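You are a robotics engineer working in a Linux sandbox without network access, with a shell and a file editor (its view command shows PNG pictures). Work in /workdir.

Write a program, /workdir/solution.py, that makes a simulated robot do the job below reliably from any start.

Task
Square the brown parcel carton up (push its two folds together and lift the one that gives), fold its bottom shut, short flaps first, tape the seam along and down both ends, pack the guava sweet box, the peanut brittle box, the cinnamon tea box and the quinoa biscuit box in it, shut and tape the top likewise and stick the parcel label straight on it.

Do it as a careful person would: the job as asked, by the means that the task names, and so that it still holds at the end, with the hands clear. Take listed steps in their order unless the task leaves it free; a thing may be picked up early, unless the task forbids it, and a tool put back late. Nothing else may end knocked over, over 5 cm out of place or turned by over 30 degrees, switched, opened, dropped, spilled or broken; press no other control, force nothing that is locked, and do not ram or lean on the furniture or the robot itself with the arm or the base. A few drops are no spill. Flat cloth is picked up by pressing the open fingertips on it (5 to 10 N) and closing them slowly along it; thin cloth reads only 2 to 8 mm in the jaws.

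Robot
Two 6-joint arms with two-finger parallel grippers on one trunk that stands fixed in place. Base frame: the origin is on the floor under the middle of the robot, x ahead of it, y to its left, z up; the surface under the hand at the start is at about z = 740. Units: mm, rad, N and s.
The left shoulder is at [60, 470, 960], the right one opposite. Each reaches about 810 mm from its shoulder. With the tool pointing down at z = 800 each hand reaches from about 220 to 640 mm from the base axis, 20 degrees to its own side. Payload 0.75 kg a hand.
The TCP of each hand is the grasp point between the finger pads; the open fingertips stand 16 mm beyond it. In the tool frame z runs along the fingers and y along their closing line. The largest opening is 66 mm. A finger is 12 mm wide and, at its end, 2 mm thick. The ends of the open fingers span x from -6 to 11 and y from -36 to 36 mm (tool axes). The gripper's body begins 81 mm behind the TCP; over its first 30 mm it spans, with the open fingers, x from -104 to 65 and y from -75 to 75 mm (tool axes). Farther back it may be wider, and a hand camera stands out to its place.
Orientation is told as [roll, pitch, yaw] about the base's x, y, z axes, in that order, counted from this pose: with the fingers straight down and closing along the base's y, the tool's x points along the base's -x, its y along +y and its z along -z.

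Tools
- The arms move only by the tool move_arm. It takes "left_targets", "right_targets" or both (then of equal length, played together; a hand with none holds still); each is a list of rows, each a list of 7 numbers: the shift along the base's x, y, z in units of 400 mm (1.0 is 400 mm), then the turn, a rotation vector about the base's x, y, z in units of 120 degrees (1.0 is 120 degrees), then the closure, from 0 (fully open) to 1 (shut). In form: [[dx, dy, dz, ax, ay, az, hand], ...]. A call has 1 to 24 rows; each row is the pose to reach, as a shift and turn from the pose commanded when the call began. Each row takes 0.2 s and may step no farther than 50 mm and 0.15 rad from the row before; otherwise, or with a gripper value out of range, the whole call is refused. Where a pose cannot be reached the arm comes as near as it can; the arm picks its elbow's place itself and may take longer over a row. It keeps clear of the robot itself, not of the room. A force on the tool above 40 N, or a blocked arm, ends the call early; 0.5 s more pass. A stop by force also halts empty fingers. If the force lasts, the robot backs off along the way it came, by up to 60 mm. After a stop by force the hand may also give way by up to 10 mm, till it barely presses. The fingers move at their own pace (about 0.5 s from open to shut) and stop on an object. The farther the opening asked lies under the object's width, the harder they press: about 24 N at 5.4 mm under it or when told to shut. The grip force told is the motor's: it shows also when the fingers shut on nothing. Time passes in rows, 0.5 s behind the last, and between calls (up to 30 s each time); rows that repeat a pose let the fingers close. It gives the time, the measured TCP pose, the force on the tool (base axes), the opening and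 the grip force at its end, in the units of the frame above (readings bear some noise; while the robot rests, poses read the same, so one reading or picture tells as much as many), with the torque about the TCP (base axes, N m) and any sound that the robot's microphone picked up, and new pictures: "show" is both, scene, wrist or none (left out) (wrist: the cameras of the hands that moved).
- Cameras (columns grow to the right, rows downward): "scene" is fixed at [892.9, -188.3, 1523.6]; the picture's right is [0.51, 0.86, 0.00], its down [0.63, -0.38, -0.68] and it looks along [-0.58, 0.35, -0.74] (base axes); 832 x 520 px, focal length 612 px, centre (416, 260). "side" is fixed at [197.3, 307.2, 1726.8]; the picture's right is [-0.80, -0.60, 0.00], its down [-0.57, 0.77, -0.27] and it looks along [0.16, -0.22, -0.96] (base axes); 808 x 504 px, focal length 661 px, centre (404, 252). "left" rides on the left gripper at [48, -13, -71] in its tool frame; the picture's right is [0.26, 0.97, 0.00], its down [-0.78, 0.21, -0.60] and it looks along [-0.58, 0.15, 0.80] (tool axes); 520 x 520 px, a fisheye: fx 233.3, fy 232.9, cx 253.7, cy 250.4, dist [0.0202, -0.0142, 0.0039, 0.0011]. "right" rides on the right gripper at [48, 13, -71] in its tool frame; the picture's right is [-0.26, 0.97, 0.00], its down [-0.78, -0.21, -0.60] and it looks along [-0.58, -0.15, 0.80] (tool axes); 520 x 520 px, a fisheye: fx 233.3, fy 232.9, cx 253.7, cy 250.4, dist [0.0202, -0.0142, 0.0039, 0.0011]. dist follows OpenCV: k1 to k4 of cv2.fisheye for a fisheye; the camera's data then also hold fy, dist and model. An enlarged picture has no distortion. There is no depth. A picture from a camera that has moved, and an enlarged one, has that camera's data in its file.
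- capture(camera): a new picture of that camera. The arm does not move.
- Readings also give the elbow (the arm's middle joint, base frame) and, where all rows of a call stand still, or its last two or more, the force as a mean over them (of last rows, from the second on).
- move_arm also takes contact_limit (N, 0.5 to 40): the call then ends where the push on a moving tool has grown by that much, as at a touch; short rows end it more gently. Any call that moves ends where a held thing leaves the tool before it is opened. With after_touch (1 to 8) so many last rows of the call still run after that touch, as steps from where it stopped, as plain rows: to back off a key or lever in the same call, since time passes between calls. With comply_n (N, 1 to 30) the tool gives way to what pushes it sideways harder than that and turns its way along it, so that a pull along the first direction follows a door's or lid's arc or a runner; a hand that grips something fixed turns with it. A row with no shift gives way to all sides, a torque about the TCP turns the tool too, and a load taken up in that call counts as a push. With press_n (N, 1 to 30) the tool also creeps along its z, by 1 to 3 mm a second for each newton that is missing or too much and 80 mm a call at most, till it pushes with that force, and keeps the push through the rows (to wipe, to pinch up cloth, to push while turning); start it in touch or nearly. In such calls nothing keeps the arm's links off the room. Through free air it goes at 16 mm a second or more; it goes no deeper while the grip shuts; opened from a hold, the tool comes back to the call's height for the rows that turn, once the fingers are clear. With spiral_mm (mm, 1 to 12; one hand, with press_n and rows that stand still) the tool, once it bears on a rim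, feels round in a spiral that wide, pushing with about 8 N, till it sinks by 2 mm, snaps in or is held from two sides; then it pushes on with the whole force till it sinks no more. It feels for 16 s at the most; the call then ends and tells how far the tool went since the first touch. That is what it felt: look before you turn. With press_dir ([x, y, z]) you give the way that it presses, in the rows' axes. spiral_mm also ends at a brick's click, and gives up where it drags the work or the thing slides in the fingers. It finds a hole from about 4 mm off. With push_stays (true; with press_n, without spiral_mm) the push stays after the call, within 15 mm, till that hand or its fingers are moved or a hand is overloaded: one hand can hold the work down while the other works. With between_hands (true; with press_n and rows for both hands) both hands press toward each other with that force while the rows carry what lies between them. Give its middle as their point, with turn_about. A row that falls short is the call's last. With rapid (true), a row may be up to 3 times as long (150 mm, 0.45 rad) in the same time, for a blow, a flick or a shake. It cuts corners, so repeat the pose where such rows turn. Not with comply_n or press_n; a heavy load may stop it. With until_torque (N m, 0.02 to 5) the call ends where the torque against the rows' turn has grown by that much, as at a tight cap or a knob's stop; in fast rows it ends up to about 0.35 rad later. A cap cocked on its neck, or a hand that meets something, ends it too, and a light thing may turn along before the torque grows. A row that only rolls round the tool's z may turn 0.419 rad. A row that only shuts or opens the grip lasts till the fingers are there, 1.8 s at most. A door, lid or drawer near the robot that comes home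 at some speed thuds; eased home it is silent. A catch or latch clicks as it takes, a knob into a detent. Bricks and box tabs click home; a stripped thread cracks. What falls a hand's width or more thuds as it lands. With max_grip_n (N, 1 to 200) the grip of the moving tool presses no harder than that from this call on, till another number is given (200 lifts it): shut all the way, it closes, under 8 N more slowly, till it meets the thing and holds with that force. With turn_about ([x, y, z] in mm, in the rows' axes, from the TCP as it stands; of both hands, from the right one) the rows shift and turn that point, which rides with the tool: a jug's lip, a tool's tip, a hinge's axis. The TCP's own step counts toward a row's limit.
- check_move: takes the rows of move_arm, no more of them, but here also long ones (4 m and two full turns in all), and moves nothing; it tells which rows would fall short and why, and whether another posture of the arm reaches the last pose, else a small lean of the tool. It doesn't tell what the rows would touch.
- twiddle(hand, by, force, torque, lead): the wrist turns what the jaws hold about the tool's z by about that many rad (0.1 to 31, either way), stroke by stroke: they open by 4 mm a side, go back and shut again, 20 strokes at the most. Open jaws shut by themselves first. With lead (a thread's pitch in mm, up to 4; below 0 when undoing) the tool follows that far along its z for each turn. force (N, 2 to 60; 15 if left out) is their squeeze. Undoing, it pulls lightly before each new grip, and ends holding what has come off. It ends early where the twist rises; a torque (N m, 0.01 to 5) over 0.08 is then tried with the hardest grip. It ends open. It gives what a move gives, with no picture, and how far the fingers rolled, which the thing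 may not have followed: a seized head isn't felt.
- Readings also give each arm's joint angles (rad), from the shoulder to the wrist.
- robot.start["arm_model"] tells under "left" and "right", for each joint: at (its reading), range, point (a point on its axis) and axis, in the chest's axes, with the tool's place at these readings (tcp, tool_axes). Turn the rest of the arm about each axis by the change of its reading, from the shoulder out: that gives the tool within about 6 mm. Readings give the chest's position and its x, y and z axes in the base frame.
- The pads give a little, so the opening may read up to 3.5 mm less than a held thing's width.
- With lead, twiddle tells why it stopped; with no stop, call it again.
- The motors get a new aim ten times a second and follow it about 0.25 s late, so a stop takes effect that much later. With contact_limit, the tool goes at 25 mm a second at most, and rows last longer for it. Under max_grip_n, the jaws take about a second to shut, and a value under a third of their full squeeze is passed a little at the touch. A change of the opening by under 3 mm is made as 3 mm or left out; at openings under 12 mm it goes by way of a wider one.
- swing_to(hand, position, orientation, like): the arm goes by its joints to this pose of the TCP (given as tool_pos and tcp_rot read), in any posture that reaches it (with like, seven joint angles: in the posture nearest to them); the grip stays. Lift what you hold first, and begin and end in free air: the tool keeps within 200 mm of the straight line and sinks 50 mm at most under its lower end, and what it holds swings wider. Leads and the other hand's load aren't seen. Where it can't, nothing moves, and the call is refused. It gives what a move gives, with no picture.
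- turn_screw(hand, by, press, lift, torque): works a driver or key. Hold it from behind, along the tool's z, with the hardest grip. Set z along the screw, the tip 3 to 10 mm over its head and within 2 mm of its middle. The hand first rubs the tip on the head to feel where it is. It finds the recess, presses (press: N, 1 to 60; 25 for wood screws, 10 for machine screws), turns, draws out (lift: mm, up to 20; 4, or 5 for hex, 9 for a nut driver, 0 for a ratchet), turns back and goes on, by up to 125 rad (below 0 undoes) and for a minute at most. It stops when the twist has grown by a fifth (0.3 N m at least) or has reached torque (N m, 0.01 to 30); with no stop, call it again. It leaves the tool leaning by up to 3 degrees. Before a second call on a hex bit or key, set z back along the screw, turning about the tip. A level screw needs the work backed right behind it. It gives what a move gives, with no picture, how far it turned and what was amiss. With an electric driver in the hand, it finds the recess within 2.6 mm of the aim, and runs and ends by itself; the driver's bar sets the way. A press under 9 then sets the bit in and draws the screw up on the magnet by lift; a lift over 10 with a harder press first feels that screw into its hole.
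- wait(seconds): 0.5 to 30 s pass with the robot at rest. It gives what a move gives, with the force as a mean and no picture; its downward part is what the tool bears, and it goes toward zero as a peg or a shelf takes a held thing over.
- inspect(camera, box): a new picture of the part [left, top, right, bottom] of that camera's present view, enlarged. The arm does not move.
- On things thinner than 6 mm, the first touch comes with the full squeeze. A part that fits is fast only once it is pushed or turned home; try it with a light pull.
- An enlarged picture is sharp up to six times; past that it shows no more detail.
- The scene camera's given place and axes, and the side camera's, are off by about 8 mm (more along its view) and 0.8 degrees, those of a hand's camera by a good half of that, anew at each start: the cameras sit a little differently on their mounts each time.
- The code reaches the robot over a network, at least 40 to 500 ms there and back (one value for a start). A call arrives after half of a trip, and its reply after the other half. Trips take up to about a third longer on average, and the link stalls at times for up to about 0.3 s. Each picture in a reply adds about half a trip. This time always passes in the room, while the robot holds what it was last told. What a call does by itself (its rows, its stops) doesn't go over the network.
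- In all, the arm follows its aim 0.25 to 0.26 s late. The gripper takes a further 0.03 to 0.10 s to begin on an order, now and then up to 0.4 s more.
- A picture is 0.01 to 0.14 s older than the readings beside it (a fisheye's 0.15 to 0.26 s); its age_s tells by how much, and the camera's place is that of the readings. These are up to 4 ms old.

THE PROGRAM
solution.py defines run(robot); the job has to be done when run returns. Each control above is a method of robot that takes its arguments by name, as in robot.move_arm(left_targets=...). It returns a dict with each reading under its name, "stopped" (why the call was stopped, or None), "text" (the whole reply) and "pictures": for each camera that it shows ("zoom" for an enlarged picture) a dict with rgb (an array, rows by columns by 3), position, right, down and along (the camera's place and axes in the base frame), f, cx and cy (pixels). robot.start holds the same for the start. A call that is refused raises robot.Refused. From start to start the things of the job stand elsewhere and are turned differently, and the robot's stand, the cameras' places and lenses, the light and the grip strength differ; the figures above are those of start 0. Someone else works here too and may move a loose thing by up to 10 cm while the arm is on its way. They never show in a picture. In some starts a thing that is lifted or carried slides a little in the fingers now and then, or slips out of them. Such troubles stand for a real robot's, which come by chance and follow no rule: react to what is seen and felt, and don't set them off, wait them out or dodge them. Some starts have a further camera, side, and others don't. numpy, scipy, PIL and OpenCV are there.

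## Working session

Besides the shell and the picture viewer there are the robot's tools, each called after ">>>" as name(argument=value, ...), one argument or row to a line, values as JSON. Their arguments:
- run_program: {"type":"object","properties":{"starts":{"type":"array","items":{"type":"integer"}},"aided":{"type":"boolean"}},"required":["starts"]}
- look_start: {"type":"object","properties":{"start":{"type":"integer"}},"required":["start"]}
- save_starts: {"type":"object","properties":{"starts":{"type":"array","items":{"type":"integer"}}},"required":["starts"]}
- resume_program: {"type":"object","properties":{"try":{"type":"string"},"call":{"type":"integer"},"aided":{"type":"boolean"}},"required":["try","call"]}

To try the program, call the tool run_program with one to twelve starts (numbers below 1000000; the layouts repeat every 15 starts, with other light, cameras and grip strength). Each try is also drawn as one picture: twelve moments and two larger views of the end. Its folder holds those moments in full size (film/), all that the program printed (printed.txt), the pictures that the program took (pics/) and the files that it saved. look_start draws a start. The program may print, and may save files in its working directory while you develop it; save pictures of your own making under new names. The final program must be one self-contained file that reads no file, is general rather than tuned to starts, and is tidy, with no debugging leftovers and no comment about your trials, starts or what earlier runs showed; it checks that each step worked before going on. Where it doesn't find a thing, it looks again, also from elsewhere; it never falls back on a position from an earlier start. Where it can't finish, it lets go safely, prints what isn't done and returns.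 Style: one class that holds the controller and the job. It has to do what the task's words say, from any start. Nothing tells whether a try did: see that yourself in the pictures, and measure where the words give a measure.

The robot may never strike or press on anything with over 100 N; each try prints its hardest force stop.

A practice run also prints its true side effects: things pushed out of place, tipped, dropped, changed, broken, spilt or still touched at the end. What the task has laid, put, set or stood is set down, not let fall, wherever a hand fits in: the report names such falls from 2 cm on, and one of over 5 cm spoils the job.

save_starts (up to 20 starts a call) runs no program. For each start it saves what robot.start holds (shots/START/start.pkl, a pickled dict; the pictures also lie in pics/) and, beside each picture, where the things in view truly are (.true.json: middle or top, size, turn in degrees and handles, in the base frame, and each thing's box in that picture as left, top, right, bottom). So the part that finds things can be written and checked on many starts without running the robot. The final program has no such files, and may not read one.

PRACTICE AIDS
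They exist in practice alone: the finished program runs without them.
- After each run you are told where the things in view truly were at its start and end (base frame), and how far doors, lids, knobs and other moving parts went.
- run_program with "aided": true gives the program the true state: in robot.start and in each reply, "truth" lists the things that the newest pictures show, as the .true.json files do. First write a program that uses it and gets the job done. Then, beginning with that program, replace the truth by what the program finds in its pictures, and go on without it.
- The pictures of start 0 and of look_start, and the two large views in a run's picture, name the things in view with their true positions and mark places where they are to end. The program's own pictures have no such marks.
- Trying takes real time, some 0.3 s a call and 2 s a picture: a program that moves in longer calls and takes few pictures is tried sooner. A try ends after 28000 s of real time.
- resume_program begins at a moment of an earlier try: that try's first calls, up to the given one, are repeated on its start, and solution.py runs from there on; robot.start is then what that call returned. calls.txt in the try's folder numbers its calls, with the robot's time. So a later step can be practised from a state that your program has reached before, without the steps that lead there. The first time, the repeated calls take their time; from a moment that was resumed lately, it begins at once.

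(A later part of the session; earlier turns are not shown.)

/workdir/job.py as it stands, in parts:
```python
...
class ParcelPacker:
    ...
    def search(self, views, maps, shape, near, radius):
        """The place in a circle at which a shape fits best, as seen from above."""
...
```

```bash
cd /workdir; cut -c1-230 runs/080_start37/log.txt | head -30
```

```text
resume /workdir/runs/077_start37/s08_329.ck
 329 == drop 1.1
 332   loca gun 0 [364.5 564.8  -1.1] moved [14.2  2.  -1.6] err [-3.7  1.2 -0.1] q89 s87 
 334   over 0 [364.5 564.8  -1.1]
 335    truth ([361.0, 564.0, 769.0], [455.0, 579.0, 769.0], -1.0, 0) tcp [ 271.7  537.2 1080.9] w 65.8 carton [419.  263.2 -11.2]
 338   conf gun 0 [365.5 563.8  -1.1] moved [ 1. -1.  0.] err [-2.7  0.2 -0.1] q92 s96 
 345 before drop ([476.0, 556.0, 1184.0], [476.0, 483.0, 1124.0], -91.0, 88) tcp [ 477.2  530.2 1154.3] w 21.8 carton [419.  263.2 -11.2]
 348 TROUBLE the gun has slipped from the left hand [('trial', 25), ('put_back', 1771), ('travel', 14)]
 350   loca gun None [477.3 531.2   0.5] moved [0. 0. 0.] err [ 81.2 264.3 -76.5] q45 s0 
 352   loca gun None [477.3 531.2   0.5] moved [0. 0. 0.] err [ 81.2 264.3 -76.5] q45 s0 
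 354   loca gun 0 [379.8 317.4  85.2] moved [ -97.5 -213.8   84.8] err [-16.3  50.6   8.2] q57 s54 
 356   loca gun 0 [383.8 275.4  60. ] moved [  4.  -42.  -25.2] err [-12.3   8.6 -17. ] q72 s88 
 358   over 1 [387.3 269.7  62. ]
 359    truth ([377.0, 264.0, 772.0], [399.0, 355.0, 789.0], 77.0, 90) tcp [ 300.5  323.7 1080. ] w 66.1 carton [379.5  88.5  -5.9]
 361   loca gun 0 [387.3 272.9  60.6] moved [ 0.   3.2 -1.4] err [ -8.8   6.1 -16.4] q71 s93 
 363   over 1 [387.8 268.9  62.8]
 364    truth ([377.0, 264.0, 772.0], [399.0, 355.0, 789.0], 77.0, 90) tcp [ 304.8  322.  1080.4] w 66.1 carton [379.5  88.5  -5.9]
 364 TROUBLE the left hand has no room at the fallen gun [('gun_back', 1445), ('take_gun', 1424), ('turn_gun_over', 1404)]
 366   loca gun 0 [386.3 272.9  62.4] moved [-1.5  4.  -0.4] err [ -9.8   6.1 -14.6] q73 s91 
 368   over 1 [387.8 270.7  62.1]
 369    truth ([377.0, 264.0, 772.0], [399.0, 355.0, 789.0], 77.0, 90) tcp [ 303.8  321.8 1079.8] w 66.1 carton [379.5  88.5  -5.9]
 371   loca gun 0 [385.8 272.7  61.8] moved [-2.   2.  -0.4] err [-10.3   5.8 -15.2] q73 s92 
 373   over 1 [386.8 268.7  61.8]
 374    truth ([377.0, 264.0, 772.0], [399.0, 355.0, 789.0], 77.0, 90) tcp [ 302.9  321.5 1080.4] w 66.1 carton [379.5  88.5  -5.9]
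 374 TROUBLE the left hand has no room at the fallen gun [('gun_back', 1445), ('take_gun', 1424), ('turn_gun_over', 1404)]
 376   loca gun 0 [385.8 271.4  62.5] moved [-1.   2.8  0.8] err [-10.3   4.6 -14.5] q75 s92 
 378   over 1 [387.1 271.4  64.5]
 379    truth ([377.0, 264.0, 772.0], [399.0, 355.0, 789.0], 77.0, 90) tcp [ 302.4  319.6 1079.8] w 66.1 carton [379.5  88.5  -5.9]
 381   loca gun 0 [384.1 271.4  62.6] moved [-3.   0.  -1.9] err [-12.    4.6 -14.4] q70 s92 
 383   over 1 [386.1 268.4  61.6]
```

View /workdir/runs/080_start37/film.png

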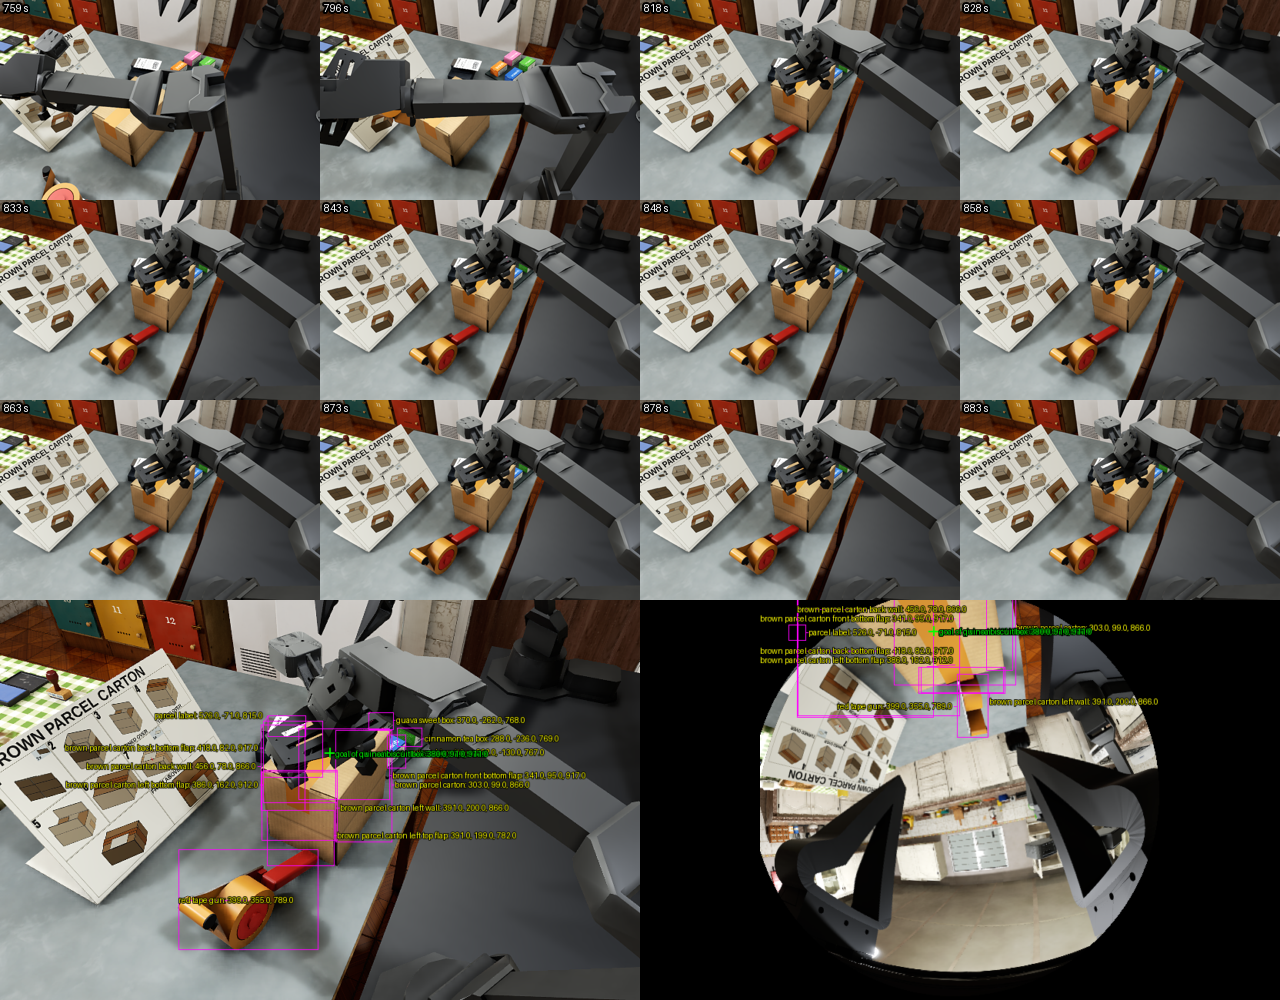

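```bash
cd /workdir; for f in $(grep -l "held thing left" runs/07[5-7]*/log.txt); do d=$(dirname $f); for n in $(grep "held thing left" $f | awk '{print $1}'); do echo "$d $n: $(grep -B200 "^ *$n !!" $f | grep == | tail -1 | cut -c1-50)"; grep -B3 "^$n " $d/moves.txt | cut -c1-150; done; done; grep -h "seems to have moved" runs/07[5-7]*/log.txt | cut -c1-160
```

```text
runs/075_start16 435:  206 == 7 tape the bottom t=469/651
432 tape_right 1389 | l [ 12.2 264.9 240.1] lag [-1.   0.8 -1.5] F [-3.3 -4.3 -7.8] w 21.7 
433 lift_off 1345 | r [ -63.9 -112.3   56.9] lag [ 1.5 -0.  -0.2] F [ 0.2 12.  -0.8] w 19.6 
434 travel 655 | l [-51.8 300.3  98.2] lag [ 0.6 -0.3 -1.4] F [ 4.3  3.3 -3.7] w 21.7 
435 travel 655 | l [-46.1 345.8 -69.5] lag [2.6 2.3 3.3] F [ 0.8  0.2 -1.1] w 0.0 
runs/075_start16 497:  206 == 7 tape the bottom t=469/651
494 tape_right 1389 heard: snap | l [ 16.2  38.  237.7] lag [ 1.6  0.9 -0.3] F [ 5.2 -1.3 -1.6] w 21.7 
495 tape_right 1389 | l [ 12.4 267.7 245.1] lag [-2.2  2.1  0.3] F [-3.5 -3.1 -7.1] w 21.7 
496 lift_off 1345 | r [ -65.7 -111.3   55.8] lag [ 0.1  1.  -1.2] F [-0.5 10.8 -1. ] w 20.2 
497 travel 655 heard: thud | l [-12.6 313.9 108.3] lag [ 3.2 -1.1 10.7] F [-0.1  0.3  0.6] w 0.0 
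runs/075_start22 406:  374 == 10 pack the guava sweet box t=883/1073
403 carry 1432 | l [   6.5 -272.3  -83.7] lag [-1.  -0.3  0.8] F [ 1.2 -1.6  2.4] w 65.9 
404 grasp 1566 | l [   5.6 -271.3  -87. ] lag [-1.9  0.7 -2.5] F [-4.   4.4  1.7] w 49.4 
405 carry 1437 | l [   6.3 -271.1  -29.3] lag [-1.1  0.7 -4.9] F [ 0.7 -1.1 -5.3] w 49.4 
406 travel 655 | l [ -24.6 -246.6   71.8] lag [ 10.5  -9.4 -24.4] F [ 2.5 -2.8  1.7] w 31.8 
runs/075_start22 515:  504 == 13 pack the quinoa biscuit box t=1179/1322
512 carry 1432 | r [  -7.9 -471.1  -78.1] lag [ 1.3 -0.5 -0.8] F [-1.1  1.5  2.6] w 65.9 
513 grasp 1566 | r [  -8.9 -472.2  -79.5] lag [ 0.3 -1.5 -2.2] F [ 0.  -0.6  3.5] w 43.7 
514 carry 1437 | r [  -8.9 -470.3  -19.8] lag [ 0.4  0.4 -2.6] F [ 0.1  0.2 -4.6] w 43.7 
515 travel 655 | r [  14.2 -362.7  -12.9] lag [ -2.6 -16.1   0. ] F [1.1 1.4 0. ] w 15.4 
runs/075_start22 686:  637 == 18 tape the top t=1481/1606
683 tape_right 1389 | l [ 11.8 262.7 240.7] lag [-1.1 -1.4 -0.2] F [-3.9 -3.2 -5.4] w 21.8 
684 lift_off 1345 | r [ -64.7 -113.2   54.7] lag [ 0.6 -0.8 -2.4] F [ 0.3  7.9 -3.5] w 20.0 
685 travel 655 | l [ -8.4 277.2 116.9] lag [ 0.7  0.3 -4.1] F [ 4.7  4.4 -5.5] w 21.8 
686 travel 655 | l [-60.  291.7   4. ] lag [2.1 1.7 1.1] F [-0.7  0.1  2.2] w 0.0 
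runs/075_start25 481:  471 == 15 crease the top's left flap t=1291/1356
478 travel 655 | l [ 34.7  98.7 105.1] lag [-0.3  1.1  0.1] F [-4.9 -0.2 -0.2] w 55.1 
479 crease_short 1197 | l [35.5 97.  53. ] lag [ 0.4 -0.5  1. ] F [-0.6 -0.2  3.2] w 55.1 
480 crease_short 1198 | l [ 35.5  93.7 -10. ] lag [ 0.4 -1.7  1. ] F [ 2.1 -0.7  6. ] w 55.1 
481 crease_short 1201 | l [ 35.4  97.7 -28.3] lag [ 0.2 -0.7  5.7] F [-4.1  1.5  6.6] w 29.6 
runs/077_start30 383:  368 == 12 pack the peanut brittle box t=925/1098
379 travel 684 | r [  -4.2 -506.8  -16.7] lag [0.4 1.3 1.5] F [-2.8 -2.5  0.8] w 65.5 
381 carry 1501 | r [  -2.2 -508.5  -80.2] lag [ 1.1 -1.6 -2. ] F [0.7 0.9 2. ] w 65.5 
382 grasp 1667 | r [  -2.1 -508.9  -81.2] lag [ 1.2 -2.  -3. ] F [-0.6 -1.4  5.3] w 44.5 
383 carry 1506 384 lose 1686 | r [  -0.2 -505.9   95.8] lag [2.3 1.7 3.4] F [ 1.1  1.3 -3. ] w 0.6 
runs/077_start30 572:  561 == 17 crease the top's right flap t=1412/1541
569 travel 684 | l [ 38.  -95.4 102.9] lag [ 2.9  2.  -2.2] F [-5.3  3.3 -0.9] w 54.8 
570 crease_short 1252 | l [ 34.7 -97.7  50.6] lag [-0.3 -0.2 -1.4] F [0.4 0.1 2.8] w 54.8 
571 crease_short 1253 | l [ 34.6 -94.2  -9.7] lag [-0.4  1.2  1.3] F [0.7 0.2 6.6] w 54.8 
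572 crease_short 1256 | l [ 34.7 -97.5 -32.4] lag [-0.4  0.9  1.6] F [-1.4  0.5  3.6] w 30.0 
runs/077_start31 222:  210 == 7 tape the bottom t=517/603
218 travel 684 | l [-38.6 341.7 -72. ] lag [-1.8  1.8 -1.1] F [-0.2  0.9  1.7] w 52.7 
220 take_gun 1357 | l [ -36.1  340.3 -158. ] lag [ 0.6  0.4 -0.1] F [-3.  -1.3  2.9] w 52.7 
221 grasp 1667 | l [ -35.7  340.8 -158.2] lag [ 1.   0.9 -0.4] F [-3.  -1.4  3.2] w 21.7 
222 take_gun 1365 223 lose 1686 | l [-33.3 342.5 -53.8] lag [3.1 2.6 3.4] F [-0.1  1.4 -1.7] w 0.0 
runs/077_start31 223:  210 == 7 tape the bottom t=517/603
runs/077_start32 535:  524 == 17 crease the top's right flap t=1208/1353
532 travel 684 | l [ 36.  -97.2 105.4] lag [1.  0.3 0.4] F [-4.   2.6 -0.2] w 54.7 
533 crease_short 1252 | l [ 34.8 -97.4  53. ] lag [-0.2  0.1  1. ] F [ 0.5 -0.4  3.6] w 54.7 
534 crease_short 1253 | l [ 35.1 -94.1 -10.5] lag [-0.   1.4  0.5] F [ 0.1 -0.2  5.9] w 54.7 
535 crease_short 1256 | l [ 34.9 -96.8 -33.4] lag [-0.   1.6  0.7] F [ 0.  -0.5  2.4] w 30.3 
runs/077_start33 679:  630 == 19 tape the top t=1493/1602
676 tape_right 1459 heard: snap | l [  1.8  38.8 235.6] lag [-0.9  1.2 -4.2] F [ 5.5 -0.1 -2.4] w 21.8 
677 tape_right 1459 | l [  1.5 268.3 244.9] lag [-1.3  1.9 -1.6] F [-4.2 -4.  -5.7] w 21.8 
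678 lift_off 1411 | r [ -62.  -113.1   56.8] lag [ 1.6 -0.5 -2.1] F [-0.8 10.5 -2.4] w 19.8 
679 travel 684 heard: thud 680 lose 1686 | l [-46.3 340.1 152. ] lag [0.8 1.1 5.1] F [-1.5 -2.  -2.5] w 0.0 
runs/077_start35 533:  507 == 13 pack the cinnamon tea box t=1295/1426
530 carry 1501 | r [  12.  -458.4  -73.5] lag [ 0.1 -0.4 -0.8] F [1.1 1.1 2.5] w 65.9 
531 grasp 1667 | r [  12.9 -458.7  -73.9] lag [ 1.  -0.7 -1.2] F [-2.  -1.3  4.9] w 49.1 
532 carry 1506 | r [  11.8 -457.2  -14.3] lag [ 0.   0.8 -1.7] F [ 0.1 -0.6 -4.8] w 49.1 
533 travel 684 534 lose 1686 | r [  17.1 -358.9  102. ] lag [1.5 3.3 7.6] F [-0.1  0.1 -4. ] w 0.0 
runs/077_start35 733:  721 == 19 tape the top t=1823/1979
729 travel 684 | l [-85.9 371.3   0.8] lag [-2.7 -1.3 -2.2] F [0.6 1.8 0.6] w 52.6 
731 take_gun 1357 | l [-83.8 372.5 -83.5] lag [-0.6 -0.2  0.4] F [-1.7 -0.7  3.3] w 52.6 
732 grasp 1667 | l [-82.7 372.  -83.5] lag [ 0.4 -0.5  0.4] F [-1.7 -1.7  3.5] w 21.7 
733 take_gun 1365 734 lose 1686 | l [-79.7 373.  101.4] lag [2.9 1.5 4.2] F [ 0.5  1.3 -3. ] w 0.0 
runs/077_start40 588:  552 == 14 pack the quinoa biscuit box t=1290/1484
585 carry 1501 | l [  19.5 -254.4  -85.9] lag [ 0.4 -0.   0.6] F [ 0.6 -1.4  2.1] w 66.1 
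586 grasp 1667 | l [  17.5 -252.6  -89.8] lag [-1.5  1.6 -3.3] F [-2.9  2.7  2.8] w 44.0 
587 carry 1506 | l [  18.5 -254.4  -28.5] lag [-0.4 -0.1 -2. ] F [ 0.8 -1.7 -3.4] w 44.0 
588 travel 684 589 lose 1686 | l [  23.8 -258.7  129.6] lag [ 0.4 -0.7  2.2] F [-0.9  1.2 -3. ] w 2.5 
runs/077_start40 605:  552 == 14 pack the quinoa biscuit box t=1290/1484
601 travel 684 | l [   5.9 -290.8  -25.8] lag [-0.6  0.6  0.7] F [-5.9  6.8  0.3] w 65.8 
603 carry 1501 | l [   6.7 -292.8  -85.4] lag [0.7 0.5 1. ] F [ 0.4 -1.   2.1] w 65.8 
604 grasp 1667 | l [   5.1 -291.5  -89.2] lag [-0.8  1.8 -2.7] F [ 0.  -0.5  3.2] w 44.0 
605 carry 1506 606 lose 1686 | l [   9.7 -297.2  101.6] lag [ 3.4 -2.2  9.9] F [ 1.5 -1.  -2.9] w 0.0 
runs/077_start40 826:  731 == 19 tape the top t=1688/1907
823 tape_right 1459 | l [  5.  265.6 244.3] lag [-1.   0.5  1.2] F [-3.7 -3.  -6.4] w 21.6 
824 lift_off 1411 | r [ -64.5 -112.7   56.2] lag [ 1.7 -0.4 -2.7] F [-0.1  9.1 -2.1] w 19.9 
825 travel 684 | l [-44.9 474.8 116.5] lag [-0.1 -1.2  0.4] F [ 0.4 -0.1 -1.1] w 21.6 
826 travel 684 heard: thud 827 lose 1686 | l [ 53.9 338.5 105.7] lag [2.6 2.7 6.4] F [ 0.8  1.  -1. ] w 0.0 
 317 TROUBLE the guava sweet box seems to have moved [('<lambda>', 1751), ('pack', 1552), ('carry', 1499)]
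 329 TROUBLE the guava sweet box seems to have moved [('<lambda>', 1751), ('pack', 1549), ('hand_over', 1571)]
 478 TROUBLE the cinnamon tea box seems to have moved [('<lambda>', 1751), ('pack', 1552), ('carry', 1499)]
 505 TROUBLE the cinnamon tea box seems to have moved [('<lambda>', 1751), ('pack', 1552), ('carry', 1499)]
 517 TROUBLE the cinnamon tea box seems to have moved [('<lambda>', 1751), ('pack', 1552), ('carry', 1499)]
 539 TROUBLE the cinnamon tea box seems to have moved [('<lambda>', 1751), ('pack', 1552), ('carry', 1499)]
 539 FAILED pack the cinnamon tea box the cinnamon tea box seems to have moved
 726 TROUBLE the label seems to have moved [('take_label', 96), ('take_label', 1607), ('confirm', 946)]
 347 TROUBLE the guava sweet box seems to have moved [('<lambda>', 1751), ('pack', 1552), ('carry', 1499)]
 453 TROUBLE the cinnamon tea box seems to have moved [('<lambda>', 1751), ('pack', 1552), ('carry', 1499)]
 702 TROUBLE the gun seems to have moved [('tape', 1400), ('take_gun', 1356), ('confirm', 946)]
 410 TROUBLE the guava sweet box seems to have moved [('<lambda>', 1751), ('pack', 1549), ('hand_over', 1571)]
 442 TROUBLE the guava sweet box seems to have moved [('<lambda>', 1751), ('pack', 1552), ('carry', 1499)]
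 547 TROUBLE the cinnamon tea box seems to have moved [('<lambda>', 1751), ('pack', 1552), ('carry', 1499)]
 560 TROUBLE the cinnamon tea box seems to have moved [('<lambda>', 1751), ('pack', 1549), ('hand_over', 1571)]
 759 TROUBLE the label seems to have moved [('take_label', 96), ('take_label', 1607), ('confirm', 946)]
 418 TROUBLE the cinnamon tea box seems to have moved [('<lambda>', 1751), ('pack', 1549), ('hand_over', 1571)]
 450 TROUBLE the cinnamon tea box seems to have moved [('<lambda>', 1751), ('pack', 1552), ('carry', 1499)]
 406 TROUBLE the carton seems to have moved [('<lambda>', 1750), ('stand_up', 1147), ('confirm', 946)]
```

```bash
cd /workdir; python3 - <<'EOF'
import glob,re
for f in sorted(glob.glob('runs/07[5-7]*/log.txt')):
    st=''
    for l in open(f):
        if '==' in l: st=l.strip()[:40]
        m=re.search(r'(loca|conf) (\S+) (\S+) \[.*moved \[\s*(\S+)\s+(\S+)\s+(\S+)\s*\]',l)
        if m and max(abs(float(m[4])),abs(float(m[5])))>28: print(f[5:16],st,'|',l.strip()[:110])
EOF
```

```text
075_start16 206 == 7 tape the bottom t=469/651 | 455   loca gun 0 [414.1 498.4  28. ] moved [ -19.5 -109.    22. ] err [-3.5 -0.9  0. ] q83 s94
075_start16 206 == 7 tape the bottom t=469/651 | 508   loca carton 0 [411.  184.  -27.2] moved [ -9.  -78.  -15.8] err [0.4 2.2 0.8] q69 s97 wall 88/88 b:90,90
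075_start16 206 == 7 tape the bottom t=469/651 | 519   loca gun 0 [475.5 306.7 -50. ] moved [   9. -265.  -78.] err [-12.8 -35.8  -4. ] q61 s48
075_start20 30 == 1 square the carton t=37/135 | 110   loca carton 1 [361.9 259.6 -21.5] moved [-37.5 -11.8  12. ] err [-11.6   0.3  -0.1] q68 s96 wall 15/15 b
075_start20 30 == 1 square the carton t=37/135 | 131   loca carton 1 [342.6 143.6 -15.2] moved [ -8.  -87.2   6.2] err [-2.4 -4.4 -0.1] q82 s99 wall 20/20 b:1,
075_start20 30 == 1 square the carton t=37/135 | 152   loca carton 3 [197.2 145.6 -71.4] moved [-137.2   32.   -56.1] err [  6.6  22.6 -10. ] q52 s96 wall 11/?
075_start22 504 == 13 pack the quinoa biscuit box t= | 520   loca quinoa 0 [354.4 -66.8  87.9] moved [-12.8 -33.8  15.4] err [-0.6 -2.8 -0.1] q59 s81
075_start24 0 == 0 find the things t=0/0 | 32   loca peanut 0 [468. -79.  83.] moved [28. 51. 83.] err [ 9.  9. -3.] q57 s30
075_start24 32 == 1 square the carton t=54/117 | 86   conf carton 0 [408.5 191.   -4.2] moved [-37.2   0.5   0.6] err [-37.2   0.8   1.1] q59 s86 wall 2/2 b:0,
075_start24 32 == 1 square the carton t=54/117 | 108   loca carton 0 [443.8 134.8  -3.5] moved [ -2.  -55.8   1.4] err [ 0.9 -3.6  0.7] q81 s99 wall 2/2 b:-0,0
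075_start24 32 == 1 square the carton t=54/117 | 162   loca carton 0 [443.5 147.5  -4.8] moved [  0.8 -40.5   0.2] err [ 0.2 -3.5 -0.3] q75 s98 wall 2/2 b:-1,0
075_start24 32 == 1 square the carton t=54/117 | 174   loca carton 0 [413.  188.2   4.5] moved [ 23.  -31.8  -0.5] err [ 0.5 -0.9  0.8] q76 s97 wall 2/? b:-1,-
075_start24 32 == 1 square the carton t=54/117 | 220   loca carton 0 [446.8 149.5  -4.5] moved [  0.8 -39.5   1. ] err [ 1.2 -3.   0.2] q77 s95 wall 2/2 b:-1,0
075_start26 272 == 9 stand it upright t=674/853 | 281   conf carton 0 [361.  270.5  39. ] moved [-56.5   1.   46.5] err [-56.6   2.9  47.7] q63 s92 wall 88/88 b
075_start27 328 == 9 stand it upright t=812/996 | 342   loca carton 0 [401.2 269.8  -1. ] moved [28.8 17.  26. ] err [-0.7  0.6  0.5] q71 s98 wall 89/89 b:90,90
075_start27 328 == 9 stand it upright t=812/996 | 347   conf carton 0 [361.8 250.8 -30.5] moved [-39.5 -19.  -29.5] err [-40.3 -18.5 -29. ] q73 s96 wall 89/89 b
075_start27 328 == 9 stand it upright t=812/996 | 352   loca carton 0 [399.8 268.2  -1.8] moved [38.  17.5 28.8] err [-2.2 -0.9 -0.2] q71 s98 wall 89/89 b:90,90
076_start17 30 == 1 square the carton t=38/81 | 72   loca carton 10 [424.2 160.8  38.2] moved [ 48.5 -52.2  52.9] err [ 2.9 -3.4  0.2] q77 s99 wall 34/? b:0,1
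076_start21 30 == 1 square the carton t=43/81 | 80   loca carton 0 [390.8 168.8   6.4] moved [ 10.2 -50.    2.4] err [2.5 0.2 0.4] q81 s98 wall 2/2 b:0,0,-0,0
076_start21 30 == 1 square the carton t=43/81 | 115   loca carton 0 [392.3  68.4   5.6] moved [ 10.2 -70.5   0. ] err [ 3.3 -2.3  0.6] q80 s98 wall 2/2 b:0,0,
076_start24 0 == 0 find the things t=0/0 | 32   loca peanut 0 [467.  -83.   80.1] moved [27.  47.  80.1] err [ 8.   5.  -5.9] q59 s29
077_start31 210 == 7 tape the bottom t=517/603 | 232   loca gun 0 [375.7 573.4   7.1] moved [-53.2 -33.    0.1] err [-0.5 -1.2  0.1] q93 s94
077_start31 368 == 12 pack the peanut brittle box t= | 397   loca peanut 0 [442.2 246.2 166.6] moved [ 57.2 136.2  66.6] err [ 56.2 137.2  66.6] q45 s96
077_start31 404 == 13 pack the cinnamon tea box t=97 | 478   conf cinnam 0 [394.  120.8  69.5] moved [-14.5  28.2  -1.8] err [ 5.   7.8 -0.5] q62 s94
077_start31 404 == 13 pack the cinnamon tea box t=97 | 487   loca cinnam 0 [407.5  90.2  71.6] moved [ 13.5 -30.5   2.1] err [ 18.5 -22.8   1.6] q63 s91
077_start31 404 == 13 pack the cinnamon tea box t=97 | 490   conf cinnam 0 [394.2 121.2  70.1] moved [-13.2  31.   -1.5] err [5.2 8.2 0.1] q69 s95
077_start31 404 == 13 pack the cinnamon tea box t=97 | 536   loca cinnam 0 [411.8  82.5  72. ] moved [ 27.  -36.    3.4] err [ 20.8 -25.5   3. ] q63 s91
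077_start33 281 == 10 stand it upright t=671/721 | 306   loca carton 1 [398.2 371.8 -25. ] moved [  4.8  95.2 -24.5] err [-0.8  0.9 -0. ] q71 s98 wall 88/88 b:?,
077_start33 411 == 13 pack the cinnamon tea box t=97 | 453   conf cinnam 0 [471.2  49.8  78.6] moved [ 82.  -44.    6.8] err [ 3.2 -4.2  5.6] q53 s69
077_start33 630 == 19 tape the top t=1493/1602 | 699   loca gun 0 [517.5 483.6 -37.5] moved [  69.  -119.2  -51. ] err [-60.6   2.9 -25.5] q49 s78
077_start33 630 == 19 tape the top t=1493/1602 | 702   conf gun 0 [569.  447.6 -11.4] moved [ 51.5 -36.   26.1] err [ -9.1 -30.1   0.6] q79 s80
077_start33 630 == 19 tape the top t=1493/1602 | 759   loca gun 0 [568.  578.2  16.9] moved [82.  19.   3.4] err [1.5 2.4 0.9] q86 s78
077_start33 1014 == 23 stick it on straight t=2486/2 | 1019   loca carton 0 [419.5 322.2 -13.5] moved [10.8 56.5  1.6] err [ 0.8  2.2 -0.7] q68 s98 wall 88/88 b:?,90
077_start34 30 == 1 square the carton t=42/139 | 85   loca carton 0 [306.4 195.  -42. ] moved [-75.8 -54.2  -9. ] err [-3.8 -1.8 -0.1] q80 s99 wall 2/2 b:0,0,0
077_start35 507 == 13 pack the cinnamon tea box t=12 | 543   loca cinnam 0 [334.3 -77.5  78. ] moved [ -9.  -45.   -2.6] err [ 4.3 -6.5 -4. ] q70 s90
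077_start35 721 == 19 tape the top t=1823/1979 | 742   loca gun 0 [364.9 623.2   6.9] moved [-41.5 -15.2   1.6] err [ 0.7  0.6 -0.1] q91 s94
077_start38 396 == 13 pack the cinnamon tea box t=89 | 418   conf cinnam 0 [ 436. -119.   68.] moved [-74.5  -6.   -0.8] err [-10.   2.   1.] q68 s88
077_start40 844 == 20 put the tape gun back t=1967/2 | 847   loca gun 0 [478.4 476.2  51. ] moved [ -38.  -100.    32.8] err [-33.1  15.5  -2. ] q80 s93
```

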